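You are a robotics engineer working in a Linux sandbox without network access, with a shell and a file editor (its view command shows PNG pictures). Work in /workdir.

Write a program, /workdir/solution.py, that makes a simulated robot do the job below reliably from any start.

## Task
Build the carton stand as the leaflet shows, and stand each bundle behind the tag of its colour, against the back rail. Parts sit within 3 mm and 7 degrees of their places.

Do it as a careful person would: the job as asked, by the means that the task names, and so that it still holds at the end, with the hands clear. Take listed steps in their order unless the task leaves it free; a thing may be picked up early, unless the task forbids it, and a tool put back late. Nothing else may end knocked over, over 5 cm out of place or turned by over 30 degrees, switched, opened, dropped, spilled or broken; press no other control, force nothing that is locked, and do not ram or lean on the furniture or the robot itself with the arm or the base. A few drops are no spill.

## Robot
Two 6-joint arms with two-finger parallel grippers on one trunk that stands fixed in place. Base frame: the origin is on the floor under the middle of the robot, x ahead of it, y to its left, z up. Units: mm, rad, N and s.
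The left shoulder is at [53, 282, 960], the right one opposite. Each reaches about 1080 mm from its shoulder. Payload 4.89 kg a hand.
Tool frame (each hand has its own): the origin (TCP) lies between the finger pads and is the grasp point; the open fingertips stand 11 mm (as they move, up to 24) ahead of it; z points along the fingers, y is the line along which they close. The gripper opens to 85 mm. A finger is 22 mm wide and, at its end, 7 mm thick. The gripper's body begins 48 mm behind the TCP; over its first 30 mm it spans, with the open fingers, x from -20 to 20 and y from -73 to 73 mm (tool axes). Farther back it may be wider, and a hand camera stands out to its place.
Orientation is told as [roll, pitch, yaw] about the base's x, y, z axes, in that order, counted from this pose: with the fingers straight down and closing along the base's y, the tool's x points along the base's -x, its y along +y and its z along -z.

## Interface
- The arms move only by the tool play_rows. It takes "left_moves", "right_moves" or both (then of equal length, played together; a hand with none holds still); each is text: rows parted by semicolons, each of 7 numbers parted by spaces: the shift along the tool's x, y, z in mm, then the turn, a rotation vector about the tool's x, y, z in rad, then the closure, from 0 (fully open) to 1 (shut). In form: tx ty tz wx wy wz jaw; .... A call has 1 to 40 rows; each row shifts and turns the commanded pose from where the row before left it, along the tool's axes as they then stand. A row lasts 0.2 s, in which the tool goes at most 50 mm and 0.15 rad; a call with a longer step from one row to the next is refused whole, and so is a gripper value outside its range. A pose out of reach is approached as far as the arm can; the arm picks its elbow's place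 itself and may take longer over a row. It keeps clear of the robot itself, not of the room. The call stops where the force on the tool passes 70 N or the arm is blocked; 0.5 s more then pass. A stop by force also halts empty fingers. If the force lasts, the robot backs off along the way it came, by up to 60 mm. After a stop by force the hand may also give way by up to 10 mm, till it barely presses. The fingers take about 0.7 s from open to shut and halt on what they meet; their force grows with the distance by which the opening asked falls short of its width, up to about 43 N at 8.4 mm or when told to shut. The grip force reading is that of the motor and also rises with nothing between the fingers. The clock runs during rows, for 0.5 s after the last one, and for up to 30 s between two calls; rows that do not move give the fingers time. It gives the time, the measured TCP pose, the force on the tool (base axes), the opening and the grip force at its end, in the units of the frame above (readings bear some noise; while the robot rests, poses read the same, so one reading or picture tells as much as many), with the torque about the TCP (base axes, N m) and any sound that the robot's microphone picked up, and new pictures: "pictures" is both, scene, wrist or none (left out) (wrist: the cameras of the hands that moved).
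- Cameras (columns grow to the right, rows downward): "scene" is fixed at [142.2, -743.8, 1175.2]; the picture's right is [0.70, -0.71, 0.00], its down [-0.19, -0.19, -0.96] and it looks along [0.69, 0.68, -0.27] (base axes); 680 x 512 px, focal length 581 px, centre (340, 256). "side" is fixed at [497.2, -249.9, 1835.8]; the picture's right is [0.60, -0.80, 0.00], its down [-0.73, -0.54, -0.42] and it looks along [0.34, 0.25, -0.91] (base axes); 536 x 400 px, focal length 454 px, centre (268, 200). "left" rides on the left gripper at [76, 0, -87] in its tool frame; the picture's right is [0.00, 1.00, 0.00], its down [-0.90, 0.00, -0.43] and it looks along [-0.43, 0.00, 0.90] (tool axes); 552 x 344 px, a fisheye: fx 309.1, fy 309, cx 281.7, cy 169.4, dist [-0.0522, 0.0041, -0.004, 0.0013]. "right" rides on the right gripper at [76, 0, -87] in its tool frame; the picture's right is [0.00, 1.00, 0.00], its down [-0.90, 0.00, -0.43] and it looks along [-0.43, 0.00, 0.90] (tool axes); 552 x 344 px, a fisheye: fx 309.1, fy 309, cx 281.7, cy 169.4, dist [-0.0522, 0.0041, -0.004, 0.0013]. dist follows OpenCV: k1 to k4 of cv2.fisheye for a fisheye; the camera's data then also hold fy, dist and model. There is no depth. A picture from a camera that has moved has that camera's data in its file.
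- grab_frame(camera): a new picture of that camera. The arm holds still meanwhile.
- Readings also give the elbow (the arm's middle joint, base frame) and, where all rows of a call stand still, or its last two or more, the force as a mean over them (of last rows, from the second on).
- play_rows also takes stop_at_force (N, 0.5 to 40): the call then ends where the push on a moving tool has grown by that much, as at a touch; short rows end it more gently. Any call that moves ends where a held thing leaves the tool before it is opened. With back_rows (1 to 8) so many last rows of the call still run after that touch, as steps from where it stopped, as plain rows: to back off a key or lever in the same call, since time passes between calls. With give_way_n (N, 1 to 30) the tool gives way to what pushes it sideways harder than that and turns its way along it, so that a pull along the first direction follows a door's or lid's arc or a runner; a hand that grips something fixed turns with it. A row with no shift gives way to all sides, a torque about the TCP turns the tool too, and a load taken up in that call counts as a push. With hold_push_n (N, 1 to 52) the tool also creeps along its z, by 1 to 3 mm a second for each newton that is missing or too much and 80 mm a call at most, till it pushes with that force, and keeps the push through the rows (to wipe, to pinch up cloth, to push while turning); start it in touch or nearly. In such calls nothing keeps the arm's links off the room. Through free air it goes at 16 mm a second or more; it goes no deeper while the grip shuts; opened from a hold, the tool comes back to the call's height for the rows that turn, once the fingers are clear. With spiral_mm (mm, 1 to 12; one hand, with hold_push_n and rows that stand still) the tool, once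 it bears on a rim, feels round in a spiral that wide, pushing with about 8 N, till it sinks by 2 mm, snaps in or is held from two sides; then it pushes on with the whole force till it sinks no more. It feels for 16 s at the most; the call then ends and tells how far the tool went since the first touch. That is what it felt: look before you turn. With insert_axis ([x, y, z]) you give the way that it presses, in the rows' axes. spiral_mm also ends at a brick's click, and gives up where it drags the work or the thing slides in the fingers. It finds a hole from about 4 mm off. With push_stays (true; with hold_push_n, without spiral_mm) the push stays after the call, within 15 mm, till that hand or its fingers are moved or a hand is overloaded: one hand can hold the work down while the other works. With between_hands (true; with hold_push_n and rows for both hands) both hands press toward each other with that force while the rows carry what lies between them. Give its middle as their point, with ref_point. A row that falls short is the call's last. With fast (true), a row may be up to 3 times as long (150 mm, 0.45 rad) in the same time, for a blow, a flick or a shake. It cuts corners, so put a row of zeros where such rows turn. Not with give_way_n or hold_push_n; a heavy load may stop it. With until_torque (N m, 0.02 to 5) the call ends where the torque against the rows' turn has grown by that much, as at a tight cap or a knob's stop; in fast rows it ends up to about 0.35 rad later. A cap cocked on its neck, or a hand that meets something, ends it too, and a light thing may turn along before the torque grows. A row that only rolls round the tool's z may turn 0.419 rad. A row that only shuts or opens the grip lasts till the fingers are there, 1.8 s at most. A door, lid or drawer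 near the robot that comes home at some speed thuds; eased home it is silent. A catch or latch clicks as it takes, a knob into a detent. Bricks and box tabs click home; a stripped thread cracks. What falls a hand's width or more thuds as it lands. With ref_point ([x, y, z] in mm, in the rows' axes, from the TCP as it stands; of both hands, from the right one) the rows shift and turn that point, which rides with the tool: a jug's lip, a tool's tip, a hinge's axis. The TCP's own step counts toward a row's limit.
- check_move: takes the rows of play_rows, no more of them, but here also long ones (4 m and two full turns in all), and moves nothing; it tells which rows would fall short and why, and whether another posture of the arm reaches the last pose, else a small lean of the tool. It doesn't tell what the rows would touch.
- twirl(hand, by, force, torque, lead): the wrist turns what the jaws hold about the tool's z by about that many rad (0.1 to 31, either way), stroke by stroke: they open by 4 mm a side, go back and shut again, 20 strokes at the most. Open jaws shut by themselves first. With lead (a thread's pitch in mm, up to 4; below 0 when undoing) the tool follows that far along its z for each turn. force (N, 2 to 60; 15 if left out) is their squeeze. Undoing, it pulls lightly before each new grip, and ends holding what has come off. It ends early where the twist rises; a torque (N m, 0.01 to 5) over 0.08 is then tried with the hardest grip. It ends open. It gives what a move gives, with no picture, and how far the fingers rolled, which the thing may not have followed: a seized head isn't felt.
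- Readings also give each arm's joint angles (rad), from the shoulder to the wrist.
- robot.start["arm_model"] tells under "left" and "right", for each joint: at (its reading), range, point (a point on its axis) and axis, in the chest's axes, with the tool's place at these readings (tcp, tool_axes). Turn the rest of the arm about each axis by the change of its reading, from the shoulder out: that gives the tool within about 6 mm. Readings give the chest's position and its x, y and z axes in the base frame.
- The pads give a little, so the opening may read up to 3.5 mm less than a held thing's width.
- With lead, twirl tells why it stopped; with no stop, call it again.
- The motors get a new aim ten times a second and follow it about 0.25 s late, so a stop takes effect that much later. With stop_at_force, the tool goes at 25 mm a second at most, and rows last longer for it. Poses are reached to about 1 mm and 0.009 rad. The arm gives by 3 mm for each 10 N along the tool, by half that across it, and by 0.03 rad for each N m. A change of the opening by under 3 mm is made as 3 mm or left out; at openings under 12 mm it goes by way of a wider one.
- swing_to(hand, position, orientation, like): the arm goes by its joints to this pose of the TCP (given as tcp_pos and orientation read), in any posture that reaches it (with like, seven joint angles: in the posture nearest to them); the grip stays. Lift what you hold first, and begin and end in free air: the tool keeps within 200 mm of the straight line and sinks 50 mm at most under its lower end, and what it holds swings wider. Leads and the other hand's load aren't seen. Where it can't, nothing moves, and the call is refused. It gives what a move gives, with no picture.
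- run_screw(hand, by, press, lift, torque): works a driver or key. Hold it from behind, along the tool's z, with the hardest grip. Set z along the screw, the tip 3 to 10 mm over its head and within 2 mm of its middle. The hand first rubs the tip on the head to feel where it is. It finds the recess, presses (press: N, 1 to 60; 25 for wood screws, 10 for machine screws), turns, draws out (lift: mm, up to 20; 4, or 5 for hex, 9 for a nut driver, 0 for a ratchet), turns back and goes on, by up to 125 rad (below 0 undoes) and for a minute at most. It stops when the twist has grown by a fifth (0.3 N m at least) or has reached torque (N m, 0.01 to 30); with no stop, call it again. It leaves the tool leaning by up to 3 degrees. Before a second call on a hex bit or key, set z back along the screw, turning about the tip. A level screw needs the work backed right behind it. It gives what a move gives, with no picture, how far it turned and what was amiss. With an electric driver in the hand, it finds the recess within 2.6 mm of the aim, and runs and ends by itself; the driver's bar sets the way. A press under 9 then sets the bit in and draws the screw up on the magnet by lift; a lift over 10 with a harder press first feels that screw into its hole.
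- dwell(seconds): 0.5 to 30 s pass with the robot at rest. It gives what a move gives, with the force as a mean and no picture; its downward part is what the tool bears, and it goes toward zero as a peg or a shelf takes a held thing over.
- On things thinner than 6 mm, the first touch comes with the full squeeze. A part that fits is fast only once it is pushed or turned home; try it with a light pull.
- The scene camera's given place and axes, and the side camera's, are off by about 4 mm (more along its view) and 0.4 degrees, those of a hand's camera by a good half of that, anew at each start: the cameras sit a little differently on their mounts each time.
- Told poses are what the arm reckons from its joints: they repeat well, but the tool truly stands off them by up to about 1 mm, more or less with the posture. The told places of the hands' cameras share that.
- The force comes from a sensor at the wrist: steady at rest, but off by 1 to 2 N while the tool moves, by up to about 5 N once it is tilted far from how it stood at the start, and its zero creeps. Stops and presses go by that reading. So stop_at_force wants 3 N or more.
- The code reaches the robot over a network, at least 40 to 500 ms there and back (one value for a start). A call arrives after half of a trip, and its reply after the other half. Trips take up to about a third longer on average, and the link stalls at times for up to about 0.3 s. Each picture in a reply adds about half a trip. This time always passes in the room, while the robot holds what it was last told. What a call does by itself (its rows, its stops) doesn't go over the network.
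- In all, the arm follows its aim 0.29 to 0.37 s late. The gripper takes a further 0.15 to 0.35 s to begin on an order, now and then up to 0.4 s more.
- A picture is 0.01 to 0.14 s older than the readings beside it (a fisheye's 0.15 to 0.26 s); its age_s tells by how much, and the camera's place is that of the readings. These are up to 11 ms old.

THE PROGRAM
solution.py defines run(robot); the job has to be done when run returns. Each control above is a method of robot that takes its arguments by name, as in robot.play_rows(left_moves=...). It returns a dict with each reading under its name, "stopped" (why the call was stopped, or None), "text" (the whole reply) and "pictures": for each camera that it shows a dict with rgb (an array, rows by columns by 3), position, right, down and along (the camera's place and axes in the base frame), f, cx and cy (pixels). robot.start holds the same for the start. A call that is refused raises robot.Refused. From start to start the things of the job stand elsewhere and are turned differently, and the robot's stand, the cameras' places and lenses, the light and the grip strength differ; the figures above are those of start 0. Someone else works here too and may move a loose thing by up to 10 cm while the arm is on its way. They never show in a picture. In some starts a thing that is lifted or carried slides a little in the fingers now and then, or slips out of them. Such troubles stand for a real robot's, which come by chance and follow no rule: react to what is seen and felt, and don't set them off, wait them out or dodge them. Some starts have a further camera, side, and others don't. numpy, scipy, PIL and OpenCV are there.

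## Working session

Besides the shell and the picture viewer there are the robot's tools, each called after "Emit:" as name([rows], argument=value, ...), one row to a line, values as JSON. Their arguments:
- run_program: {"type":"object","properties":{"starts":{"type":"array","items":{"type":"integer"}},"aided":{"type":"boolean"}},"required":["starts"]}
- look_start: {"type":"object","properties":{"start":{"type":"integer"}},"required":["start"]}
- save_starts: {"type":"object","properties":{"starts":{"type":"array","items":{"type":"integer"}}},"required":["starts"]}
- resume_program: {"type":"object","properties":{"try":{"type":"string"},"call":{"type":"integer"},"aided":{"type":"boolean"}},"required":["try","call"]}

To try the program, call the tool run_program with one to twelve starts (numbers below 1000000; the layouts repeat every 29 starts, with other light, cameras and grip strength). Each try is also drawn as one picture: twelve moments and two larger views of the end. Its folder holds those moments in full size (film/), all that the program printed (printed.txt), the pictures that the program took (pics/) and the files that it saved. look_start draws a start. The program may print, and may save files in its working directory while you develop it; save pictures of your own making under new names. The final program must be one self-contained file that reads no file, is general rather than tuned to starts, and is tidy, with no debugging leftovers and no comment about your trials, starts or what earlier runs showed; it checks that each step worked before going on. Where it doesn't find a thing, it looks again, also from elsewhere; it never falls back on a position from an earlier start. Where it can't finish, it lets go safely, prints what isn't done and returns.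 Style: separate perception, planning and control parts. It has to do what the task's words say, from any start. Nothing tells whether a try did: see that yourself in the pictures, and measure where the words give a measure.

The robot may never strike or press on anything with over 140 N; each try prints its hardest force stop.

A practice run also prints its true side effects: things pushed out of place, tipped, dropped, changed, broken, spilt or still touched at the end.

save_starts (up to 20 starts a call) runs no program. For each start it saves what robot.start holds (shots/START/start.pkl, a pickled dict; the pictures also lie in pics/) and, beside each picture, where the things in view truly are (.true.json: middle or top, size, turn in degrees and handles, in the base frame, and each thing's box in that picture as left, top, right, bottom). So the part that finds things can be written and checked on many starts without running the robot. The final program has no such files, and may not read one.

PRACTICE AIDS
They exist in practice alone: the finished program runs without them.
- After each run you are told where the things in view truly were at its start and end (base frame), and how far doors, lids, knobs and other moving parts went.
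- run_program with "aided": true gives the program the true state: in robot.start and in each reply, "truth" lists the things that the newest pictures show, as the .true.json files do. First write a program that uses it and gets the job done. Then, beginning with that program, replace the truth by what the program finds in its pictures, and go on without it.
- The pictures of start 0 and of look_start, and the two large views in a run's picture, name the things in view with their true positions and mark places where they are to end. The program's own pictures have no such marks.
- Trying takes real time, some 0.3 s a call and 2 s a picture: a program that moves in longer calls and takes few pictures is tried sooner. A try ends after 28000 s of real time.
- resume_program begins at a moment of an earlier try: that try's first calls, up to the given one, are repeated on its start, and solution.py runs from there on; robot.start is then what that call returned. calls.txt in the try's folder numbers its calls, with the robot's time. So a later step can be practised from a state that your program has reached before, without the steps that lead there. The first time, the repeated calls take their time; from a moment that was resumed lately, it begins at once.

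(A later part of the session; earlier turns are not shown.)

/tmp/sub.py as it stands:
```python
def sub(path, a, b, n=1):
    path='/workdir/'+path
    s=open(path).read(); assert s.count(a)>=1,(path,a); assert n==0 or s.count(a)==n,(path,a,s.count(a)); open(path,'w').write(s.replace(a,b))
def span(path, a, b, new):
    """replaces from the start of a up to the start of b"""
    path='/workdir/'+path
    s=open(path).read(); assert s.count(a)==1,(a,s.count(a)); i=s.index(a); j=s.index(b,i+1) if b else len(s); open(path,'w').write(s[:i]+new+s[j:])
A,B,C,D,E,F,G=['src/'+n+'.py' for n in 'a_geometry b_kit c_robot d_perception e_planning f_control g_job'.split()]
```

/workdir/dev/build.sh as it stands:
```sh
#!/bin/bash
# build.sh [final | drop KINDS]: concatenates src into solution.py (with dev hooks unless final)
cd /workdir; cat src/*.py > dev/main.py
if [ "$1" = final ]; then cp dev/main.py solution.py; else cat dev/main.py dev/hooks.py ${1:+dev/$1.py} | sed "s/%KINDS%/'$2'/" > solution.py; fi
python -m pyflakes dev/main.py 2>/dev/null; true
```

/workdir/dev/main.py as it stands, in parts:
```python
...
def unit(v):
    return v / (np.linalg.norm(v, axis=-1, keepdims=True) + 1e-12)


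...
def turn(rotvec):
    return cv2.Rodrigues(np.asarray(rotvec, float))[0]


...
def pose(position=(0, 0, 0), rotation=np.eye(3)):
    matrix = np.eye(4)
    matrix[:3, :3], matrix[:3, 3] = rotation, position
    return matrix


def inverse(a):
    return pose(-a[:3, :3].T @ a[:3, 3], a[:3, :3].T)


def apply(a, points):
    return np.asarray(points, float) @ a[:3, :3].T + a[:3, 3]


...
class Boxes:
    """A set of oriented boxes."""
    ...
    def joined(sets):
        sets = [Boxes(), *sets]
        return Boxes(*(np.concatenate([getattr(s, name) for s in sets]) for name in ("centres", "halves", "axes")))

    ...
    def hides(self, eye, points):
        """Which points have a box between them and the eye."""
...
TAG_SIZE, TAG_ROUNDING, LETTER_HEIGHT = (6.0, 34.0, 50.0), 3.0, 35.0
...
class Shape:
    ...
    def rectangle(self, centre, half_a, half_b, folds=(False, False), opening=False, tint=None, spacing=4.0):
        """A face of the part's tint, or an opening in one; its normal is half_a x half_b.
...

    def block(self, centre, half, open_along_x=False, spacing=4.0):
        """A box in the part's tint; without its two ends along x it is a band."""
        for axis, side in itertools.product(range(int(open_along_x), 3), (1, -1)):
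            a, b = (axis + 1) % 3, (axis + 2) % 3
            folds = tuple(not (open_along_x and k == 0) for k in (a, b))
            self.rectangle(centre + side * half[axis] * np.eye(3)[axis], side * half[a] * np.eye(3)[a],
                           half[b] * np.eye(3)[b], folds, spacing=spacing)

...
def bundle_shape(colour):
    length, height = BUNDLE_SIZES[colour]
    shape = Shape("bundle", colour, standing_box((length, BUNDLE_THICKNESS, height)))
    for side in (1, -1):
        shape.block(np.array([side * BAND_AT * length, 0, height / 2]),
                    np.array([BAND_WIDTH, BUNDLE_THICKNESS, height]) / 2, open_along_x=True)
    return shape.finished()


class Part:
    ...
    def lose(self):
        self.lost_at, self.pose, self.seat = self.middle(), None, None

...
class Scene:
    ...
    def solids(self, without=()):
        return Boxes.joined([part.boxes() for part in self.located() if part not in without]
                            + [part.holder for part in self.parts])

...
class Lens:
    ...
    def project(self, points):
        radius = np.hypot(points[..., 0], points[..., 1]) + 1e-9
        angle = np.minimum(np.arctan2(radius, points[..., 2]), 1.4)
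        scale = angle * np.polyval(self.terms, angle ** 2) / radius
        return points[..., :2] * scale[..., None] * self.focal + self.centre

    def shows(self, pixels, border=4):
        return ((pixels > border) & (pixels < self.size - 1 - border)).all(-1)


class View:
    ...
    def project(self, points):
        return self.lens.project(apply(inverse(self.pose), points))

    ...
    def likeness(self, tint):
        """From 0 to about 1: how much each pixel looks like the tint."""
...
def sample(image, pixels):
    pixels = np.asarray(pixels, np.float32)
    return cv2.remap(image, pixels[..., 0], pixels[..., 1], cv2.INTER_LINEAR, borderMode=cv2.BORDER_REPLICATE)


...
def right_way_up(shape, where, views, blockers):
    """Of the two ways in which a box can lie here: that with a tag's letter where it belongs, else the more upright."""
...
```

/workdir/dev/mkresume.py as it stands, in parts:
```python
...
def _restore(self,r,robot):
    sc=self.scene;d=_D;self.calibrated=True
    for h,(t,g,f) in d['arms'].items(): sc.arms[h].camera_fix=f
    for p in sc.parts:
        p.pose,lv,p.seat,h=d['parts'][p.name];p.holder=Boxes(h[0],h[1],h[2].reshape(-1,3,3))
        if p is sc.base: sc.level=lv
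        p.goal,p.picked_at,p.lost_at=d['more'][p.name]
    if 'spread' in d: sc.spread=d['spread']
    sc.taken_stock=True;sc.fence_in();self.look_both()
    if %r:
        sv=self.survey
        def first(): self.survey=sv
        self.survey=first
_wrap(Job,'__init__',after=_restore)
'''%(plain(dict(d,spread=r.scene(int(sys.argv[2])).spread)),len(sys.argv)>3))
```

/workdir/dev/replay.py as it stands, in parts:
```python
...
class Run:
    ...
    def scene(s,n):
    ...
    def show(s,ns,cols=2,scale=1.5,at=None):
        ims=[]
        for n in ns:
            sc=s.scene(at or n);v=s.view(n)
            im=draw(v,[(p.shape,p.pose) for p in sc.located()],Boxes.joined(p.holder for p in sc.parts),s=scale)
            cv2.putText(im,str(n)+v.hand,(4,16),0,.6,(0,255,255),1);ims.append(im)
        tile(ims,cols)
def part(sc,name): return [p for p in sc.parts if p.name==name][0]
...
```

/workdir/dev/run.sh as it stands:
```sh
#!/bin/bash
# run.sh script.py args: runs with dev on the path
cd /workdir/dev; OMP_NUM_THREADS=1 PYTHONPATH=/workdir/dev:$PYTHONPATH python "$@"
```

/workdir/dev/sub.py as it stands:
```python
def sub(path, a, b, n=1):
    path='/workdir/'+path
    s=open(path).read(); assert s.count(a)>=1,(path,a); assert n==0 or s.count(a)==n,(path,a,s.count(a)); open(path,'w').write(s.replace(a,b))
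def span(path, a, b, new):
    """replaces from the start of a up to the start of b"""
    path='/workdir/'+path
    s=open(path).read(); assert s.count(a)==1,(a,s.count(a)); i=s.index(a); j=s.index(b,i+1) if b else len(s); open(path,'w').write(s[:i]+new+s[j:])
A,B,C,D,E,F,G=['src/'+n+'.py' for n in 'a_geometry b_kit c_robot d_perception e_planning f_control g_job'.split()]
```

View /workdir/dev/a.png

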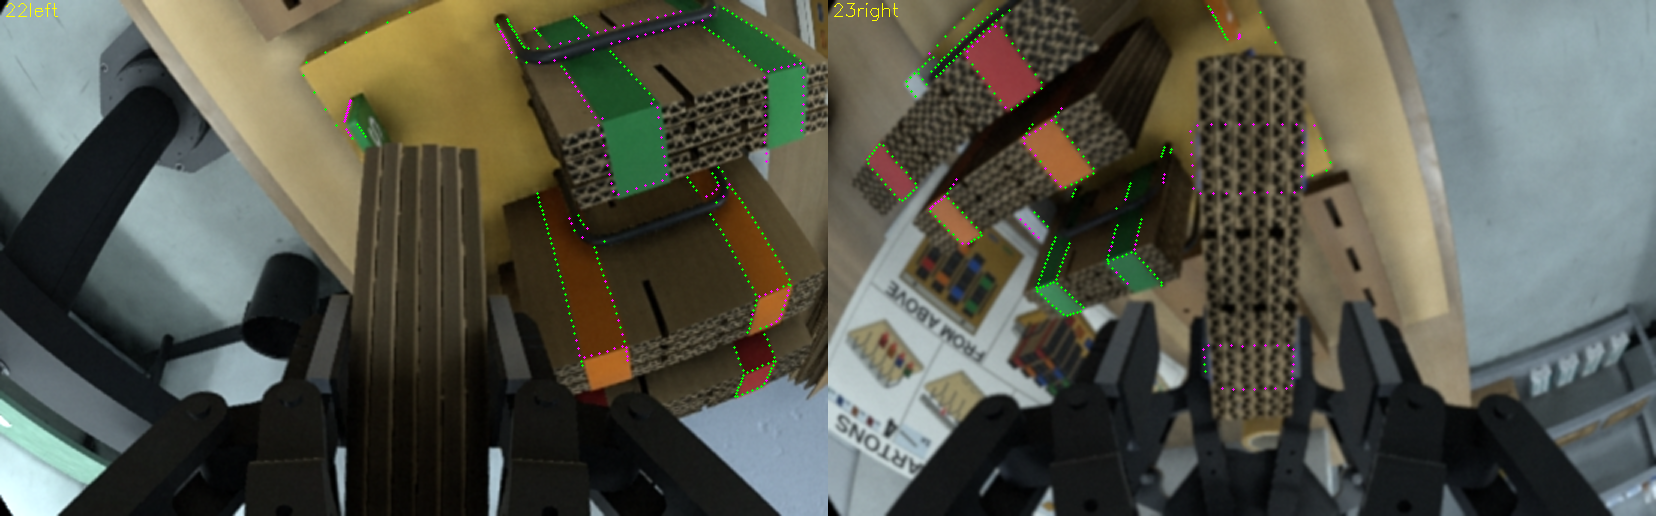

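```bash
cd /workdir; sed -n '/^def top_pattern/,/^def fit_part/p;/^def locate(/,$p' src/d_perception.py; grep -n "SEAT\|PART" runs/033_start54/log.txt | grep "green bundle\|orange bundle" | cut -c1-200 | head
```

```text
def top_pattern(shape, heading, cell):
    """The upright shape from above as a template that sums to zero, and the height of what it shows."""
    rotation = turn(heading * Z)
    tops = [corners @ rotation.T for corners, normal in shape.faces if normal[2] > 0.9]
    wires = [ends @ rotation.T for ends in shape.wires]
    height = max(piece[:, 2].max() for piece in tops + wires)
    rim = 50 if shape.kind == "base" else 10
    half = int((np.linalg.norm(shape.boxes.corners()[..., :2], axis=-1).max() + 1.5 * rim) / cell)
    inside, body = np.zeros((2, 2 * half + 1, 2 * half + 1), np.uint8)

    def pixels(points):
        return np.round((points[:, :2] / cell + half) * 16).astype(np.int32)

    for corners in tops:
        cv2.fillConvexPoly(inside, pixels(corners), 1, shift=4)
    for ends in wires:
        if ends[:, 2].min() > height - 2:
            cv2.polylines(inside, [pixels(ends)], False, 1, max(1, int(2 * WIRE_RADIUS / cell) - 1), shift=4)
    for corners in shape.boxes.corners():
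        cv2.fillConvexPoly(body, cv2.convexHull(pixels(corners @ rotation.T)), 1, shift=4)
    ring = int(rim / cell) * 2 + 1
    outside = cv2.dilate(body, np.ones((ring, ring), np.uint8)) * (1 - inside)
    return (inside / inside.sum() - outside / outside.sum()).astype(np.float32), height


def search_upright(views, shape, level, area, count, others):
    """First guesses at the shape's pose, best first, where it stands upright on a top at this level.

    area is (x0, x1, y0, y1). The views are laid flat at the height of the shape's top and compared
    with its pattern at every heading.
    """
    cell = {"base": 4.0, "rail": 3.0, "bundle": 3.0}.get(shape.kind, 2.0)
    origin_z = level - shape.boxes.corners()[..., 2].min()
    template, height = top_pattern(shape, 0, cell)
    pad = len(template) // 2
    xs, ys = (np.arange(low - pad * cell, high + pad * cell, cell) for low, high in (area[:2], area[2:]))
    plane = np.stack([*np.meshgrid(xs, ys), np.full((len(ys), len(xs)), origin_z + height)], -1)
    total, weights = np.zeros((2, *plane.shape[:2]), np.float32)
    for view in views:
        pixels = view.project(plane)
        coarse, hiding = plane[::4, ::4], Boxes.joined([view.blind, others]).grown(1.2)
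        hidden = np.array([hiding.hides(view.pose[:3, 3], row) for row in coarse], np.float32)
        clear = cv2.resize(hidden, plane.shape[1::-1]) < 0.1
        weight = view.lens.shows(pixels) * clear * (300 / np.linalg.norm(plane - view.pose[:3, 3], axis=2)) ** 2
        total += weight * sample(view.likeness(shape.tint), pixels)
        weights += weight
    flat = (total + 0.03 * total.sum() / max(weights.sum(), 1e-6)) / (weights + 0.03)
    step = {"base": 5, "rail": 3, "tag": 12}.get(shape.kind, 6) * DEG
    headings = np.arange(0, np.pi / 2 if shape.kind == "base" else np.pi, step)
    scores = np.array([cv2.matchTemplate(flat.astype(np.float32), top_pattern(shape, heading, cell)[0], cv2.TM_CCORR)
                       for heading in headings])
    best, which = scores.max(0), scores.argmax(0)
    guesses = []
    while len(guesses) < count and best.max() > 0.08:
        row, column = np.unravel_index(best.argmax(), best.shape)
        guesses.append(pose((xs[column + pad], ys[row + pad], origin_z), turn(headings[which[row, column]] * Z)))
        cv2.circle(best, (int(column), int(row)), int(14 / cell), 0, -1)
    return guesses


def tinted_cells(views, tint, cells, others):
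    """For a block of points in space: how much each has the tint in all views that see it, if they do from well apart."""
    likeness, shown = [], []
    for view in views:
        pixels = view.project(cells.reshape(-1, *cells.shape[2:]))
        shown.append(view.lens.shows(pixels).ravel())
        likeness.append(sample(view.likeness(tint), pixels).ravel() * shown[-1])
    likely = np.flatnonzero(np.sum(likeness, 0) > 0.2 * np.maximum(np.sum(shown, 0), 4))
    likeness, shown, points = np.array(likeness)[:, likely], np.array(shown)[:, likely], cells.reshape(-1, 3)[likely]
    for view, row in zip(views, shown):
        hiding = Boxes.joined([view.blind, others]).grown(1.2)
        for some in np.array_split(np.flatnonzero(row), row.sum() // 1000 + 1):
            row[some] = ~hiding.hides(view.pose[:3, 3], points[some])
    votes, count = shown & (likeness > 0.3), shown.sum(0)
    sights = sum(row[:, None] * unit(points - view.pose[:3, 3]) for view, row in zip(views, votes))
    parallax = votes.sum(0) - np.linalg.norm(sights, axis=1)
    mean = np.exp((shown * np.log(likeness + 0.1)).sum(0) / (count + 1e-9))
    tinted = np.zeros(cells.shape[:3], np.float32)
    on_bench = (votes & [view.before_bench(points) for view in views]).any(0)
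    tinted.flat[likely] = (on_bench & (votes.sum(0) >= 3) & (parallax > 0.08)) * (mean - 0.3 / (count + 1))
    return tinted


def on_its_sides(where):
    """The rail's pose rolled about its length till it lies level, on a wide side and on a narrow one."""
    along = where[:3, 1]
    level = unit(np.cross(along, Z))
    return [pose(where[:3, 3], frame(along, up)) for up in (level, np.cross(level, along))]


def search_fallen(views, shape, spot, level, others, cell=3.0):
    """First guesses at the shape's pose, best first, however it may lie round this spot.

    Poses are drawn by chance through the space that has the shape's tint, and the best are bred on.
    Faces count as they are turned up to the light: they should have the tint, and what is beside them not.
    """
    size = np.array([130, 130, 68])
    corner = np.r_[spot[:2] - cell * size[:2] / 2, level - 3.5 * cell]
    tint = tinted_cells(views, shape.tint, corner + cell * np.indices(size).transpose(1, 2, 3, 0), others)
    tint = np.pad(tint[1:-1, 1:-1, 1:-1], 1)
    tinted = tint > 0.35
    if tinted.sum() < 10:
        return []
    distance, chance = distance_transform_edt(~tinted) * cell, np.random.default_rng(0)
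    some = chance.choice(np.flatnonzero(shape.tints == shape.tint), 40 if shape.wires else 64, replace=False)
    outward = np.cross(shape.along, Y)[some] if shape.wires else shape.outward[some]
    core = shape.points[some] - shape.middle - (0 if shape.wires else 2.5 * outward + shape.normals[some])
    probes = np.vstack([core, core + 9 * outward])

    def scores(middles, rotations, blur):
        at = (middles[:, None] + probes @ rotations.transpose(0, 2, 1) - corner) / cell
        inner, outer = np.split(np.ravel_multi_index(np.round(at).astype(int).transpose(2, 0, 1), size, mode="clip"), 2, 1)
        merit = np.exp(-0.5 * (distance.flat[inner] / blur) ** 2) + tint.flat[inner] - tint.flat[outer]
        light = np.clip(0.25 + rotations[:, 2] @ shape.normals[some].T, 0, 1)
        return (light * merit * (at[:, :len(core), 2] > -1)).sum(1) / light.sum(1)

    draws = 80000
    rotations = Rotation.from_quat(chance.normal(size=(draws, 4))).as_matrix()
    middles = corner + cell * chance.choice(np.argwhere(tinted), draws) - np.einsum("nij,nj->ni", rotations, chance.choice(core, draws))
    worth = scores(middles, rotations, 8)
    for blur, keep in ((8, 1200), (7, 800), (6, 500), (5, 300), (4, 200), (3, 150), (2.5, 100), (2, 60), (2, 60)):
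        best = np.argsort(-worth)[:keep].repeat(30)
        twists = chance.normal(0, 0.7 * blur, (len(best), 6)) * chance.random((len(best), 1))
        middles = middles[best] + twists[:, :3]
        rotations = Rotation.from_rotvec(twists[:, 3:] / core.std(0).max() / 1.5).as_matrix() @ rotations[best]
        worth = scores(middles, rotations, blur)
        best = worth.reshape(keep, 30).argmax(1) + 30 * np.arange(keep)
        middles, rotations, worth = middles[best], rotations[best], worth[best]
    found, guesses = [pose(middles[k], rotations[k]) for k in np.argsort(-worth)], []
    for guess in [way for where in found for way in (*on_its_sides(where), where)] if shape.kind == "rail" else found:
        guess = guess @ pose(-shape.middle)
        if all(np.linalg.norm(apply(guess, shape.points[some])[:, None] - apply(other, shape.points), axis=2).min(1).max() > 5
               for other in guesses):
            guesses.append(guess)
        if len(guesses) == 9:
            break
    return guesses


# ---- Keeping track of the parts ------------------------------------------------------

def resting(shape, where, level):
    """The nearest pose in which the shape lies flat on a top at this level."""
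    axis = np.argmax(abs(where[2, :3]))
    up = where[:3, axis] * np.sign(where[2, axis])
    flat = pose(where[:3, 3], turn(unit(np.cross(up, Z)) * np.arccos(min(up[2], 1))) @ where[:3, :3])
    return shifted(flat, (level - shape.boxes.at(flat).corners()[..., 2].min()) * Z)


def holder_at(scene, part, where):
    """The piece of holder round a part, if at this pose it stands in one; only parts as laid out tell where holders are."""
    floor = scene.level + HOLDER_FLOOR
    on_base = abs(apply(inverse(scene.base.pose), where[:3, 3])[:2]).max() < BASE_HALF
    if part.kind not in HOLDER_PIECES or on_base or where[2, 2] < 0.98 or abs(where[2, 3] - floor) > 5:
        return None
    known = Boxes.joined(other.holder for other in scene.parts if other.kind == part.kind)
    if part.picked_at is not None and known.distance_to(Boxes(where[:3, 3], (1, 1, 1))) > 0:
        return None
    return Boxes.spanning(HOLDER_PIECES[part.kind]).at(resting(part.shape, where, floor))


def note(scene, part, where):
    """Notes where a part is; one that all but lies flat on the board, the base or its holder's floor is taken to."""
    on_base, holder = inverse(scene.base.pose) @ where, holder_at(scene, part, where)
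    part.pose, part.lost_at = where, None
    part.seat = on_base if any(close(on_base, place, *AT_PLACE) for place in part.places) else None
    part.holder = holder or part.holder
    for height in () if part.seat is not None else (HOLDER_FLOOR,) if holder else (0, BASE_THICKNESS):
        flat = resting(part.shape, where, scene.level + height)
        if close(where, flat, 2.0, 1.5 * DEG):
            part.pose = flat


def right_way_up(shape, where, views, blockers):
    """Of the two ways in which a box can lie here: that with a tag's letter where it belongs, else the more upright."""
    ways = [where, where @ pose(2 * shape.middle, turn(np.pi * X))] if shape.kind != "hoop" else [where]
    merits = np.array([way[2, 2] for way in ways])
    for view in views if shape.kind == "tag" else ():
        facing = unit(apply(inverse(where), view.pose[:3, 3]))[0]
        letter = [(np.sign(facing) * TAG_SIZE[0] / 2, y, LETTER_HEIGHT + z) for y in range(-8, 9, 2) for z in range(-6, 7, 2)]
        patches = np.array([apply(way, letter) for way in ways])
        hidden = Boxes.joined([blockers, view.blind]).hides(view.pose[:3, 3], patches.reshape(-1, 3))
        if not hidden.any() and view.lens.shows(view.project(patches)).all():
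            merits += abs(facing) * sample(view.rgb, view.project(patches)).min(2).mean(1) / 3
    return ways[merits.argmax()]


def fit_part(scene, part, views, guesses):
def locate(scene, parts, views):
    """Searches for these parts, which look alike: in their places, fallen, in their holder, or upright on a top."""
    def taken():
        return Boxes.joined(part.boxes().grown(2) for part in scene.located()[1:])

    def accept(result):
        if waiting and scene.on_bench(apply(result.pose, shape.middle)) and shape.boxes.at(result.pose).distance_to(taken()) > -5:
            part = waiting.pop(0)
            note(scene, part, right_way_up(shape, result.pose, views, scene.solids(without=[part])))

    shape, waiting, doubtful = parts[0].shape, list(parts), []
    lost = [part for part in parts if part.lost_at is not None]
    x, y = scene.base.pose[:2, 3]
    heights = (HOLDER_FLOOR,) if shape.kind in HOLDER_PIECES else (0, BASE_THICKNESS)[:1 + bool(lost)]
    guesses = [(scene.base.pose @ place, FREE / 2) for part in lost[:1] for place in part.places[::2]]
    guesses += [(guess, FREE) for part in lost for guess in search_fallen(views, shape, part.lost_at, scene.level, scene.solids())]
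    for height in heights:
        upright = search_upright(views, shape, scene.level + height, (x - 330, x + 230, y - 560, y + 560),
                                 30 if shape.kind == "hoop" else 8, taken())
        guesses += [(guess, RESTING) for guess in upright
                    if shape.kind not in HOLDER_PIECES or any(holder_at(scene, part, guess) for part in parts)]
    for guess, leeway in guesses:
        if waiting and shape.boxes.at(guess).distance_to(taken()) > -7:
            result = fit_part(scene, waiting[0], views, [(Item(shape, guess, leeway), FAR)])
            if beyond_doubt(result):
                accept(result)
            elif convincing(result) and result.count > 60:
                doubtful.append(result)
    for result in sorted(doubtful, key=lambda result: -result.support * result.count ** 0.25):
        accept(result)


def take_stock(scene, views):
    """Searches the views for the parts that are missing; tags come last, as the bands have their colours."""
    groups = [[part] for part in (*scene.bundles[::-1], scene.rail)] + [scene.hoops]
    for step in (groups, [[tag] for tag in scene.tags]):
        known = -1
        while known < len(scene.located()) and (step is groups or all(part.pose is not None for part in scene.bundles)):
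            known = len(scene.located())
            for group in step:
                missing = [part for part in group if part.pose is None]
                if missing:
                    locate(scene, missing, views)


def review(scene, views):
    """Brings up to date all that is not in a hand, the bundles in their bays closely; tells whether the base was seen."""
    x, y = scene.base.pose[:2, 3]
    if not (track_stand(scene, views) or locate_base(scene, views, [scene.level], (x - 160, x + 160, y - 160, y + 160))):
        return False
    for part in scene.located()[1:]:
        if not scene.holder_of(part):
            track(scene, part, views)
    for bundle in (bundle for bundle in scene.bundles if bundle.seat is not None):
        best = clearest(views, bundle.shape, bundle.pose, scene.solids(without=[bundle]))
        seen = fit_by_stand(scene, bundle, best, [(Item(bundle.shape, bundle.pose, RESTING), MIDDLING)])
        note(scene, bundle, bundle.pose if seen is None else seen)
    return True

66:[ 31   961s] PART green bundle [825.43   7.53 779.46  -0.44  -0.08   0.25] seat OK
68:[ 31   961s] PART orange bundle [805.2  -96.3  779.77  -0.62   0.01  -1.07] seat OK
117:[ 44   995s] PART green bundle [825.67   7.6  779.28  -0.63  -0.06   0.25] seat OK
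119:[ 44   995s] PART orange bundle [805.49 -96.47 779.76  -0.84   0.07  -1.38] seat OK
169:[ 57  1028s] PART green bundle [825.62   7.34 779.23  -0.78  -0.13   0.12] seat 
171:[ 57  1028s] PART orange bundle [805.2  -97.42 779.76  -1.     0.01  -0.8 ] seat 
221:[ 70  1062s] PART green bundle [826.16   7.83 778.72  -0.96  -0.1   -0.09] seat 
223:[ 70  1062s] PART orange bundle [805.2  -97.54 779.87  -1.22   0.01  -0.74] seat 
277:[ 83  1097s] PART green bundle [825.81   7.66 779.17  -0.88   0.04   0.29] seat OK
279:[ 83  1097s] PART orange bundle [805.69 -97.89 779.64  -1.35   0.09  -0.44] seat 
```

```bash
cd /workdir; sed -n '/^class View/,/^class Item/p;/^def likeliest/,/^def top_pattern/p' src/d_perception.py
```

```text
class View:
    """One picture of a hand camera, with the camera's pose and the robot's own parts in its way."""

    def __init__(self, picture, arm, scene):
        self.hand, self.lens, self.scene = arm.hand, Lens(picture), scene
        axes = frame(np.array(picture["down"], float), np.array(picture["along"], float))
        self.pose = pose(picture["position"], axes) @ arm.camera_fix
        self.blind = Boxes.joined(other.boxes(with_camera=other is not arm) for other in scene.arms.values())
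        rgb = cv2.GaussianBlur(np.asarray(picture["rgb"], np.float32), (0, 0), 0.6)
        self.rgb = rgb * (150 / max(np.percentile(rgb[..., 1], 90), 30))
        self._channels, self._likeness = {}, {}

    def project(self, points):
        return self.lens.project(apply(inverse(self.pose), points))

    def before_bench(self, points):
        """Which points are seen against the bench round the kit, not against the leaflet or whatever lies about."""
        eye = self.pose[:3, 3]
        share = (eye[2] - (self.scene.level or 0)) / np.maximum(eye[2] - points[:, 2], 1e-3)
        return self.scene.on_bench(eye + share[:, None] * (points - eye))

    def channel(self, tint):
        if tint not in self._channels:
            self._channels[tint] = self.rgb @ np.float32(TINTS[tint][0])
        return self._channels[tint]

    def likeness(self, tint):
        """From 0 to about 1: how much each pixel looks like the tint."""
        if tint not in self._likeness:
            hue, _, value = cv2.split(cv2.cvtColor(cv2.GaussianBlur(self.rgb, (0, 0), 0.8), cv2.COLOR_RGB2HSV))
            if tint in HUES:
                middle, width = HUES[tint]
                saturation = np.ptp(self.rgb, axis=2) / (value + 15)
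                like = np.exp(-0.5 * (((hue - middle + 180) % 360 - 180) / width) ** 2) * (saturation - 0.15) / 0.4
                if tint in ("red", "orange"):
                    like *= np.clip((self.channel(tint) / (value + 15) - 0.02) / 0.15, 0, 1)
            elif tint == "grey":
                like = (2 * self.rgb[..., 2] - self.rgb[..., 0] - 60) / 100
            else:
                like = (cv2.morphologyEx(self.channel(tint), cv2.MORPH_TOPHAT, np.ones((17, 17))) - 15) / 60
            self._likeness[tint] = np.clip(like, 0, 1).astype(np.float32)
        return self._likeness[tint]


def sample(image, pixels):
    pixels = np.asarray(pixels, np.float32)
    return cv2.remap(image, pixels[..., 0], pixels[..., 1], cv2.INTER_LINEAR, borderMode=cv2.BORDER_REPLICATE)


# ---- Fitting shapes to edges ---------------------------------------------------------

Outline = namedtuple("Outline", "index points pixels tangent across slope crease faint")


def outline(lens, camera, shape, where, blockers):
    """The shape's edge points that the camera sees.

    tangent and across are the edge's directions in the picture, slope is how far the point's
    picture moves across the edge, outward, as the point shifts. At a crease a top meets a side
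    of the same tint, and only the light tells them apart. Creases are faint, and so are the
    edges of a face that is seen at a graze.
    """
    eye, rotation, to_camera = camera[:3, 3], where[:3, :3], inverse(camera)
    points = apply(where, shape.points)
    along, outward, normals, beside = (axis @ rotation.T for axis in (shape.along, shape.outward, shape.normals, shape.beside))
    sight = unit(points - eye)
    wire, tip, fold = shape.forms == WIRE, shape.forms == TIP, shape.beside.any(1)
    outward[wire] = unit(np.cross(along[wire], sight[wire]))
    along[tip] = unit(np.cross(outward[tip], sight[tip]))
    outward[tip] = np.cross(sight[tip], along[tip])
    points[wire | tip] += WIRE_RADIUS * outward[wire | tip]
    pixels = lens.project(apply(to_camera, points))
    facing, facing_beside = -dot(normals, sight), -dot(beside, sight)
    crease = (facing_beside > 0.15) & ((normals - beside)[:, 2] > 0.6)
    seen = (wire | tip | ((facing > 0) & (crease | (facing_beside <= 0)))) & (abs(dot(along, sight)) < 0.95)
    index = np.flatnonzero(seen & lens.shows(pixels))
    points, pixels, outward, crease = points[index], pixels[index], outward[index], crease[index]
    motion = (lens.project(apply(to_camera, points[:, None] + 0.1 * np.eye(3))) - pixels[:, None]) / 0.1
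    tangent = unit(np.einsum("nji,nj->ni", motion, along[index]))
    across = tangent[:, ::-1] * [1, -1]
    across *= np.sign(np.einsum("ni,nji,nj->n", across, motion, outward))[:, None]
    slope = np.einsum("ni,nji->nj", across, motion)
    pitch = dot(slope, outward) + 1e-9
    inside = points - np.minimum(2.5 / pitch, 4)[:, None] * outward
    hidden = (blockers.grown(1.2).hides(eye, np.vstack([points, inside])).reshape(2, -1).any(0)
              | shape.boxes.at(where).grown(1.0).hides(eye, points - 16 * sight[index]))
    keep = ~hidden & ((pitch * shape.depths[index] > 2.5) | (fold[index] & ~crease))
    faint = crease | ((shape.forms == FLAT) & (facing < 0.2))[index]
    return Outline(*(column[keep] for column in (index, points, pixels, tangent, across, slope, crease, faint)))


Edges = namedtuple("Edges", "points slope miss found scale")


def find_edges(view, camera, shape, where, blockers, reach):
    """Looks across each visible edge of the shape, reach mm to both sides, for that edge in the picture.

    For each edge point: miss is how many pixels farther out the edge was found, found whether
    it was, and scale the pixels that 1 mm takes.
    """
    index, points, pixels, tangent, across, slope, crease, faint = outline(view.lens, camera, shape, where, blockers)
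    if not len(index):
        return Edges(points, slope, np.zeros(0), np.zeros(0, bool), np.zeros(0))
    scale = np.linalg.norm(slope, axis=1)
    span = np.clip(reach * scale, 2.0, 30.0)
    steps = np.arange(-np.ceil(span.max()) - 0.5, np.ceil(span.max()) + 0.6, 0.5)
    tints = np.where(crease, "bright", shape.tints[index])
    least = np.array([TINTS[tint][1] for tint in tints])

    def drops(origins):
        """By how much the tint falls off outward, at each step from the origins."""
        line = origins[:, None] + np.arange(steps[0] - 1, steps[-1] + 1.1, 0.5)[:, None] * across[:, None]
        profile = np.zeros(line.shape[:2])
        for tint in set(tints):
            rows = tints == tint
            profile[rows] = np.mean([sample(view.channel(tint), line[rows] + k * tangent[rows, None]) for k in (-1, 0, 1)], 0)
        return profile[:, :-4] - profile[:, 4:]

    drop = drops(pixels)
    strength = np.maximum(drop, 0)
    if shape.wires:
        other_side = -drops(pixels - 2 * WIRE_RADIUS * scale[:, None] * across) * (shape.forms[index] == WIRE)[:, None]
        strength = np.sqrt(strength * (np.maximum(cv2.dilate(other_side, np.ones((1, 5))), 0) + least[:, None]))
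    peaks = (drop[:, 1:-1] >= drop[:, :-2]) & (drop[:, 1:-1] > drop[:, 2:]) & (abs(steps[1:-1]) <= span[:, None])
    worth = peaks * strength[:, 1:-1] * np.exp(-0.5 * (steps[1:-1] / (0.8 * span[:, None])) ** 2)
    best, rows = worth.argmax(1) + 1, np.arange(len(index))
    before, top, after = (drop[rows, best + k] for k in (-1, 0, 1))
    miss = steps[best] + np.clip(0.25 * (after - before) / np.maximum(2 * top - before - after, 1e-6), -0.25, 0.25)
    found = (worth.max(1) > 0) & (top > least)
    lit = sample(view.rgb, pixels[:, None] + np.array([-2.5, 2.5])[:, None] * across[:, None]).max((1, 2)) > GLOOM
    telling = lit & ~faint & view.before_bench(points)
    return Edges(*(column[found | telling] for column in (points, slope, miss, found, scale)))


def lever(edges, pivot):
    """How each edge point's picture moves with a twist along and about the pivot's axes."""
    return np.hstack([edges.slope @ pivot[:3, :3], np.cross(edges.points - pivot[:3, 3], edges.slope) @ pivot[:3, :3]])


def support_of(rows, hits):
    """How well the edges that were found bear out a pose, from 0 to 1.

    It is their share of all visible edges, but less where those that tell of some one way of
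    moving are missing, as the ends are for a rail that has slid along its length.
    """
    rows = rows / (np.linalg.norm(rows[:, :3], axis=1, keepdims=True) + 1e-9) * np.repeat([1, 0.008], 3)
    found, visible = (some.T @ some + 2 * np.eye(6) for some in (rows[hits], rows))
    return min(hits.sum() / max(len(hits), 1), 0.3 + np.linalg.eigvals(np.linalg.solve(visible, found)).real.min())


class Item:
def likeliest(views, trials, others):
    """Makes each trial, (items, reaches), till one fits well; a later one counts only if it is clearly better."""
    best, best_worth = None, -1
    for items, reaches in trials:
        fits = fit(views, items, others, reaches)
        worth = (fits[0].support + fits[-1].support * min(1, fits[-1].count / 60)) / 2
        if worth > best_worth + 0.05:
            best, best_worth = fits, worth
        if best_worth > 0.92:
            break
    return best


def convincing(result):
    return result.count >= 30 and result.support >= 0.68


def beyond_doubt(result):
    return result.count > 100 and result.support > 0.85


def refuted(result, least_count=30):
    return result.count >= least_count and result.support < 0.5


def clearest(views, shape, where, blockers):
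    """The few views that show the shape at this pose best."""
    def shown(view):
        return np.linalg.norm(outline(view.lens, view.pose, shape, where, Boxes.joined([blockers, view.blind])).slope)

    return sorted(views, key=shown)[-4:]


# ---- Searching -----------------------------------------------------------------------

def top_pattern(shape, heading, cell):
```

```bash
cd /workdir; cat > /tmp/p.py <<'EOF'
from sub import *
span(B,'''    def block(self, centre''','''            self.rectangle(centre + side * half[axis]''','''    def block(self, centre, half, band=False, spacing=4.0):
        """A box in the part's tint; a band has no ends along x and no underside."""
        for axis, side in ((1, 1), (1, -1), (2, 1)) if band else itertools.product(range(3), (1, -1)):
            a, b = (axis + 1) % 3, (axis + 2) % 3
            folds = tuple(not (band and k == 0) for k in (a, b))
''')
sub(B,'open_along_x=True','band=True')
span(D,'def right_way_up','def fit_part','''def right_way_up(shape, where, views, blockers):
    """Of the two ways in which a box can lie here: that with a tag's letter or a bundle's bands on top, else the more upright."""
    def in_sight(view, points):
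        return view.lens.shows(view.project(points)).all() and not Boxes.joined([blockers, view.blind]).hides(view.pose[:3, 3], points).any()

    ways = [where, where @ pose(2 * shape.middle, turn(np.pi * X))] if shape.kind != "hoop" else [where]
    merits = np.array([way[2, 2] for way in ways])
    for view in views if shape.kind == "tag" else ():
        facing = unit(apply(inverse(where), view.pose[:3, 3]))[0]
        letter = [(np.sign(facing) * TAG_SIZE[0] / 2, y, LETTER_HEIGHT + z) for y in range(-8, 9, 2) for z in range(-6, 7, 2)]
        patches = np.array([apply(way, letter) for way in ways])
        if in_sight(view, patches.reshape(-1, 3)):
            merits += abs(facing) * sample(view.rgb, view.project(patches)).min(2).mean(1) / 3
    for view, (n, way), (corners, normal) in itertools.product(views, enumerate(ways), shape.faces if shape.kind == "bundle" else ()):
        patch = apply(way, (corners + corners.mean(0)) / 2)
        facing = unit(view.pose[:3, 3] - patch[0]) @ way[:3, 2]
        if normal[2] > 0 and facing > 0.15 and in_sight(view, patch):
            merits[n] += 10 * facing * (sample(view.likeness(shape.tint), view.project(patch[None])).mean() - 0.25)
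    return ways[merits.argmax()]


''')
sub('dev/mkresume.py',"    if %r:\n","    for p in sc.parts:\n        if p.name==%r: p.lose()\n    if %r:\n")
sub('dev/mkresume.py',"len(sys.argv)>3))","__import__('os').environ.get('LOSE'),len(sys.argv)>3))")
EOF
cd dev; ./run.sh /tmp/p.py && ./build.sh; cat > /tmp/t.py <<'EOF'
from replay import *
r=Run('021_start54');ks=sorted(r.snaps);print([k for k in ks if 300<k<345])
sc=r.scene(327);p=part(sc,'blue bundle');vs=[r.view(k) for k in ks if 314<k<=327]
print(p.pose.round(2));print(right_way_up(p.shape,p.pose,vs,sc.solids(without=[p])).round(2))
for q in sc.bundles: print(q.name,right_way_up(q.shape,q.pose,vs,sc.solids(without=[q]))[:3,2].round(2))
r=Run('018_start21');ks=sorted(r.snaps);print([k for k in ks if 395<k<425])
sc=r.scene(421);p=part(sc,'green bundle');vs=[r.view(k) for k in ks if 405<k<=421]
print(p.pose.round(2));print(right_way_up(p.shape,p.pose,vs,sc.solids(without=[p])).round(2))
r.show([k for k in ks if 405<k<=421][-6:],3,1,at=421)
EOF
./run.sh /tmp/t.py
```

```text
[301, 303, 305, 307, 309, 311, 313, 315, 317, 319, 321, 323, 325, 327, 329, 331, 333, 335, 337, 339, 341, 343]
[[  -0.99    0.02   -0.1   805.08]
 [  -0.1    -0.21    0.97 -308.72]
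 [   0.      0.98    0.21  775.39]
 [   0.      0.      0.      1.  ]]
[[  -0.99   -0.02    0.1   794.33]
 [  -0.1     0.21   -0.97 -201.67]
 [   0.     -0.98   -0.21  798.28]
 [   0.      0.      0.      1.  ]]
green bundle [-0.  0.  1.]
blue bundle [ 0.1  -0.97 -0.21]
orange bundle [-0.    0.01  1.  ]
red bundle [-0.    0.01  1.  ]
[396, 398, 400, 403, 410, 411, 417, 418, 421, 423]
[[  -1.     -0.     -0.01  809.2 ]
 [  -0.01   -0.      1.   -331.31]
 [  -0.      1.      0.    775.23]
 [   0.      0.      0.      1.  ]]
[[  -1.      0.      0.01  807.72]
 [  -0.01    0.     -1.   -231.32]
 [  -0.     -1.     -0.    775.23]
 [   0.      0.      0.      1.  ]]
```

View /workdir/dev/a.png

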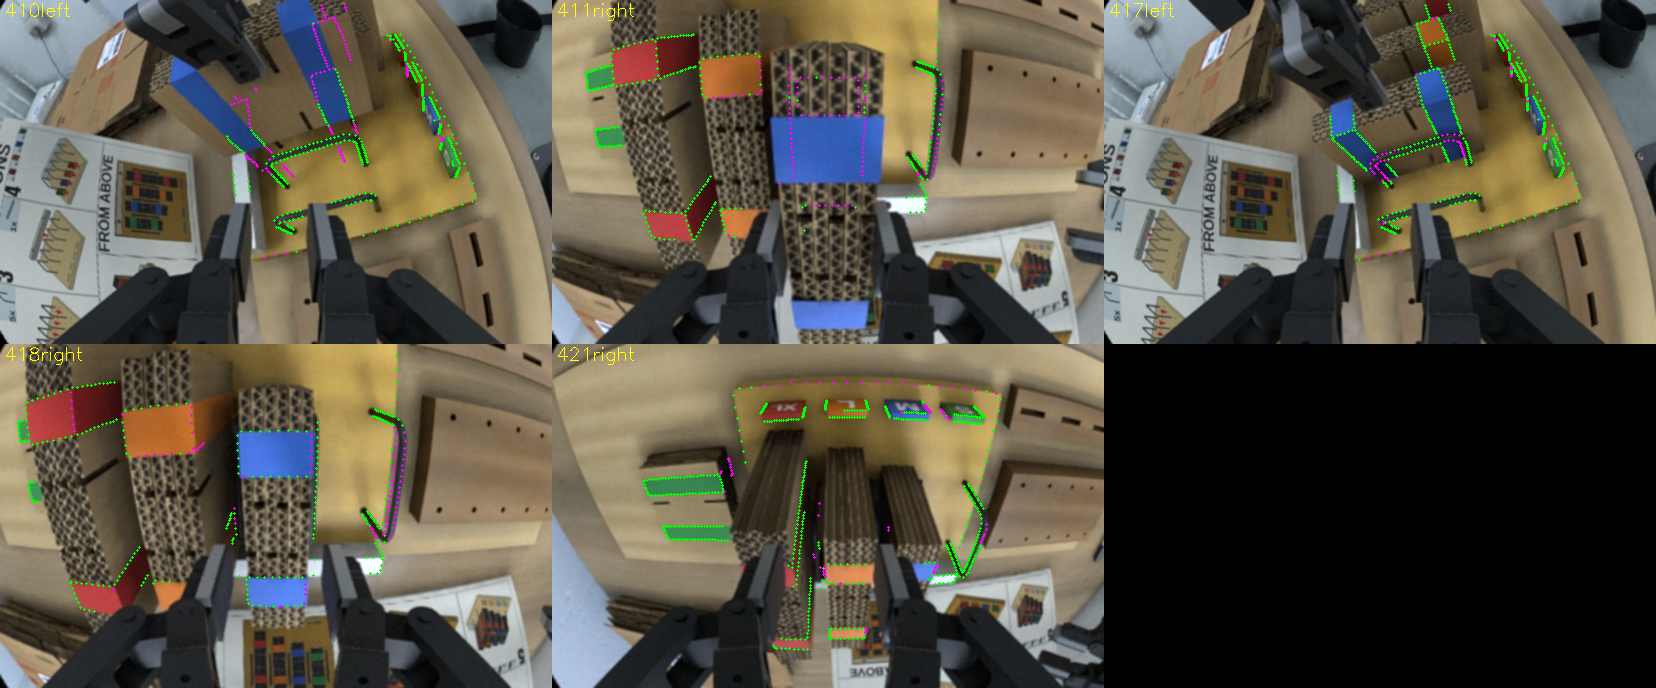

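```bash
cd /workdir/dev; ./build.sh && LOSE='blue bundle' ./run.sh mkresume.py 021_start54 327
```

```text
(no output)
```

Emit:
resume_program(try="021_start54", call=326, aided=false)

```text
start 54: the program ran to its end; ended at 1067 s after 73 calls; force stops 0; side effects: none; picture: runs/034_start54/film.png
truly, at the start (base frame, mm): stand base middle [785.0, -70.0, 778.0], turned -90.0 degrees; wire hoop middle [805.0, 290.0, 805.0], turned -90.0 degrees; wire hoop middle [805.0, 245.0, 805.0], turned -90.0 degrees; wire hoop middle [805.0, 200.0, 805.0], turned -90.0 degrees; wire hoop middle [805.0, 155.0, 805.0], turned -90.0 degrees; wire hoop middle [805.0, 110.0, 805.0], turned -90.0 degrees; back rail middle [620.0, -70.0, 772.0], turned -90.0 degrees; green size tag middle [675.0, 167.0, 787.0], turned -90.0 degrees; green-banded bundle middle [775.0, -311.0, 808.0], turned -90.0 degrees; blue size tag middle [675.0, 295.0, 787.0], turned -90.0 degrees; blue-banded bundle middle [775.0, -443.0, 813.0], turned -90.0 degrees; orange size tag middle [675.0, 103.0, 787.0], turned -90.0 degrees; orange-banded bundle middle [775.0, -245.0, 819.0], turned -90.0 degrees; red size tag middle [675.0, 231.0, 787.0], turned -90.0 degrees; red-banded bundle middle [775.0, -377.0, 826.0], turned -90.0 degrees; tag holder middle [675.0, 199.0, 767.0], turned -90.0 degrees
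truly, at the end (base frame, mm): stand base middle [785.0, -70.0, 778.0], turned -90.0 degrees; wire hoop middle [810.0, 34.0, 803.0], turned -90.0 degrees; wire hoop middle [810.0, -18.0, 803.0], turned -90.0 degrees; wire hoop middle [810.0, -72.0, 803.0], turned -90.0 degrees; wire hoop middle [811.0, -124.0, 803.0], turned -90.0 degrees; back rail middle [898.0, -70.0, 794.0], turned -90.0 degrees; green size tag middle [679.0, 8.0, 785.0], turned -90.0 degrees; green-banded bundle middle [826.0, 7.0, 830.0], turned -90.0 degrees; blue size tag middle [679.0, -45.0, 785.0], turned -90.0 degrees; blue-banded bundle middle [815.0, -45.0, 835.0], turned -90.0 degrees; orange size tag middle [679.0, -96.0, 785.0], turned -90.0 degrees; orange-banded bundle middle [806.0, -97.0, 841.0], turned -90.0 degrees; red size tag middle [679.0, -149.0, 785.0], turned -90.0 degrees; red-banded bundle middle [796.0, -149.0, 848.0], turned -90.0 degrees; tag holder middle [675.0, 199.0, 767.0], turned -90.0 degrees
truly, parts that move: flat cup carton first short base flap turns from 90 (shut) to 0 (open) degrees: 0.1 at the start, 0.1 to 0.1 on the way, 0.1 at the end
[ 22] TIP  blue bundle taker left cost 5.5 touch [ 806. -318.  813.] z [-0. -0. -1.] site [-60.   0.  55.] taker z [ 0.7  -0.54 -0.47] room 6.6 cpu 0.9
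[ 37] PASS blue bundle   right cost 11.0 site [  0.   0. 103.] w34 tilt 60 roll  134 str 440 room 9.0 open 52 at [665. -87. 932.] cpu 2.8
The stand is built, and each bundle stands behind its tag against the back rail.
[ 73] END cpu 17 clock 1066
```

```bash
cd /workdir/dev; rm -rf ../old/src_034; cp -r ../src ../old/src_034; ./build.sh && LOSE='green bundle' ./run.sh mkresume.py 018_start21 421
```

```text
(no output)
```

Emit:
resume_program(try="018_start21", call=420, aided=false)

```text
start 21: the program ran to its end; ended at 1161 s after 124 calls; force stops 0; side effects: none; picture: runs/035_start21/film.png
truly, at the start (base frame, mm): stand base middle [801.0, -80.0, 778.0], turned -89.0 degrees; wire hoop middle [816.0, 280.0, 805.0], turned -89.0 degrees; wire hoop middle [816.0, 235.0, 805.0], turned -89.0 degrees; wire hoop middle [817.0, 190.0, 805.0], turned -89.0 degrees; wire hoop middle [818.0, 145.0, 805.0], turned -89.0 degrees; wire hoop middle [818.0, 100.0, 805.0], turned -89.0 degrees; back rail middle [633.0, -6.0, 772.0], turned 88.0 degrees; green size tag middle [688.0, 155.0, 787.0], turned -89.0 degrees; green-banded bundle middle [795.0, -321.0, 808.0], turned -89.0 degrees; blue size tag middle [686.0, 283.0, 787.0], turned -89.0 degrees; blue-banded bundle middle [797.0, -453.0, 813.0], turned -89.0 degrees; orange size tag middle [689.0, 91.0, 787.0], turned -89.0 degrees; orange-banded bundle middle [794.0, -255.0, 819.0], turned -89.0 degrees; red size tag middle [687.0, 219.0, 787.0], turned -89.0 degrees; red-banded bundle middle [796.0, -387.0, 826.0], turned -89.0 degrees; tag holder middle [687.0, 187.0, 767.0], turned -89.0 degrees
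truly, at the end (base frame, mm): stand base middle [801.0, -80.0, 778.0], turned -89.0 degrees; wire hoop middle [825.0, 26.0, 803.0], turned -89.0 degrees; wire hoop middle [826.0, -29.0, 803.0], turned -89.0 degrees; wire hoop middle [827.0, -79.0, 803.0], turned -89.0 degrees; wire hoop middle [827.0, -133.0, 803.0], turned -89.0 degrees; wire hoop middle [828.0, -183.0, 803.0], turned -89.0 degrees; back rail middle [914.0, -78.0, 794.0], turned -89.0 degrees; green size tag middle [694.0, -3.0, 785.0], turned -89.0 degrees; green-banded bundle middle [832.0, -277.0, 775.0], turned -166.0 degrees; blue size tag middle [696.0, -56.0, 785.0], turned -89.0 degrees; blue-banded bundle middle [832.0, -54.0, 835.0], turned -89.0 degrees; orange size tag middle [695.0, -107.0, 785.0], turned -89.0 degrees; orange-banded bundle middle [823.0, -106.0, 841.0], turned -89.0 degrees; red size tag middle [697.0, -160.0, 785.0], turned -89.0 degrees; red-banded bundle middle [813.0, -159.0, 848.0], turned -89.0 degrees; tag holder middle [688.0, 187.0, 767.0], turned -89.0 degrees
truly, parts that move: flat sock carton first long base flap turns from 90 (shut) to 0 (open) degrees: 0 at the start, 0 to 0 on the way, 0 at the end
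[ 22] TIP  green bundle taker left cost 6.8 touch [ 809. -337.  813.] z [ 0.  0. -1.] site [50.  0. 24.] taker z [ 0.77 -0.5  -0.4 ] room 6.9 cpu 0.9
Looking again: the fingers did not get hold of the green bundle.
[ 50] NONE cpu 3.7
Looking again: no hand gets the green bundle to its place.
[ 62] NONE cpu 3.3
Looking again: no hand gets the green bundle to its place.
[ 74] NONE cpu 3.5
Looking again: no hand gets the green bundle to its place.
[ 86] NONE cpu 3.5
Looking again: no hand gets the green bundle to its place.
[ 98] NONE cpu 3.6
Looking again: no hand gets the green bundle to its place.
[110] NONE cpu 3.6
Looking again: no hand gets the green bundle to its place.
[122] NONE cpu 3.4
Looking again: no hand gets the green bundle to its place.
Not done: green bundle.
[124] END cpu 54 clock 1161
```

```bash
cd /workdir; grep -A18 "TIP " runs/035_start21/log.txt | cut -c1-230; cd dev; ./run.sh - <<'EOF'
from replay import *
r=Run('035_start21');ks=sorted(r.snaps);print(ks[:30])
r.show([k for k in ks if 22<k<33],2,1.5)
EOF
```

```text
[ 22   954s] TIP  green bundle taker left cost 6.8 touch [ 809. -337.  813.] z [ 0.  0. -1.] site [50.  0. 24.] taker z [ 0.77 -0.5  -0.4 ] room 6.9 cpu 0.9
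[ 23   964s]    play left 21  at [ 440.2  420.  1038.2] err [ 0.2   0.   -0.03 -0.11  0.11 -0.11] F [ 0.5 -1.1  0. ] gap 23.9 0.1  
[ 24   966s]    play right 6  at [ 809.9 -337.   866.1] err [ 0.56  0.27 -0.17  0.23  0.   -0.11] F [0.5 0.5 0.2] gap 39.7 0.1  
[ 25   968s]    play right 3  at [ 809.9 -337.   866.1] err [ 0.34  0.16 -0.1   0.14  0.   -0.07] F [ 0.8  0.2 -0.4] gap 0.0 19.0  
[ 26   968s]    fit bundle green [26] sup 1.00 n 94 moved [ 0.15  0.01  0.32  0.03 -0.   -0.09] to [ 807.98 -231.27  775.55]
[ 27   972s]    play right 25 {'stop_at_force': 4} at [ 809.9 -337.2  816. ] err [ 0.56  0.07  9.73 -0.11 -0.23 -0.11] F [ 0.5 -0.2  0.8] gap 0.0 19.4 stopped in row 18 (right hand): the force on the tool changed by as much as was
[ 28   974s]    play right 7 {'stop_at_force': 25} at [ 810.1 -360.5  810. ] err [ 0.45 -1.24  0.65  0.29  0.01  0.4 ] F [0.5 0.  2.6] gap 0.0 14.5  
[ 29   979s]    play left 22  at [ 709.9 -252.7  843.7] err [-1.11 -0.94  0.69  0.01  0.1  -0.09] F [ 0.9  1.1 -0.6] gap 23.9 0.1  
[ 30   981s]    play left 3  at [ 710.9 -252.   843.6] err [ 0.33  0.14  0.32 -0.11 -0.05 -0.13] F [ 0.6  0.3 -0.2] gap 52.1 0.1  
[ 32   984s]    play left 12 {'stop_at_force': 6} at [ 749.8 -276.6  823.2] err [ 0.13 -0.06 -0.02 -0.03  0.06 -0.12] F [ 0.6  1.2 -0.1] gap 52.1 0.1  
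[ 33   986s]    play left 3  at [ 749.8 -276.6  823.2] err [ 0.13 -0.06 -0.02 -0.1  -0.01 -0.17] F [0.3 1.1 0. ] gap 28.8 0.1  
[ 34   988s]    play left 3  at [ 749.8 -276.6  823.2] err [ 0.13 -0.06 -0.02  0.01  0.02 -0.12] F [ 0.6  1.  -0.2] gap 52.1 0.1  
[ 35   990s]    play left 8  at [ 711.2 -252.1  843.1] err [ 0.19 -0.34  0.09  0.01  0.02 -0.12] F [ 1.  -0.1 -0.5] gap 52.1 0.1  
[ 35   990s] TROUBLE the fingers did not get hold of the green bundle
[ 36   995s]    play left 22  at [ 439.6  420.  1037.3] err [-0.4  -0.   -0.93 -0.23 -0.29  0.17] F [ 1.1 -1.2  0.4] gap 52.1 0.0  
[ 37  1000s]    play right 19  at [ 808.9 -337.   866.9] err [-0.44  0.27  0.63  0.28  0.12  0.4 ] F [ 0.9  0.4 -0.6] gap 0.0 19.1  
[ 38  1001s]    play right 6  at [ 808.7 -337.2  968.2] err [-0.2  -0.2  -0.03 -0.    0.    0.  ] F [ 0.2 -0.4 -0.3] gap 0.0 19.6  
[ 39  1006s]    play right 17  at [ 701.1 -120.5  972.3] err [-0.11 -0.59  0.38  0.   -0.01  0.29] F [ 1.4 -0.4  0. ] gap 0.0 19.0  
[ 41  1008s]    play right 10  at [ 731.  -360.3  972.3] err [-0.21 -0.39  0.38  0.17 -0.01 -0.07] F [ 1.   0.2 -0.9] gap 0.0 19.4  
[1, 2, 4, 6, 8, 10, 12, 14, 16, 18, 20, 22, 26, 31, 40, 42, 44, 46, 48, 50, 52, 54, 56, 58, 60, 62, 64, 66, 68, 70]
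```

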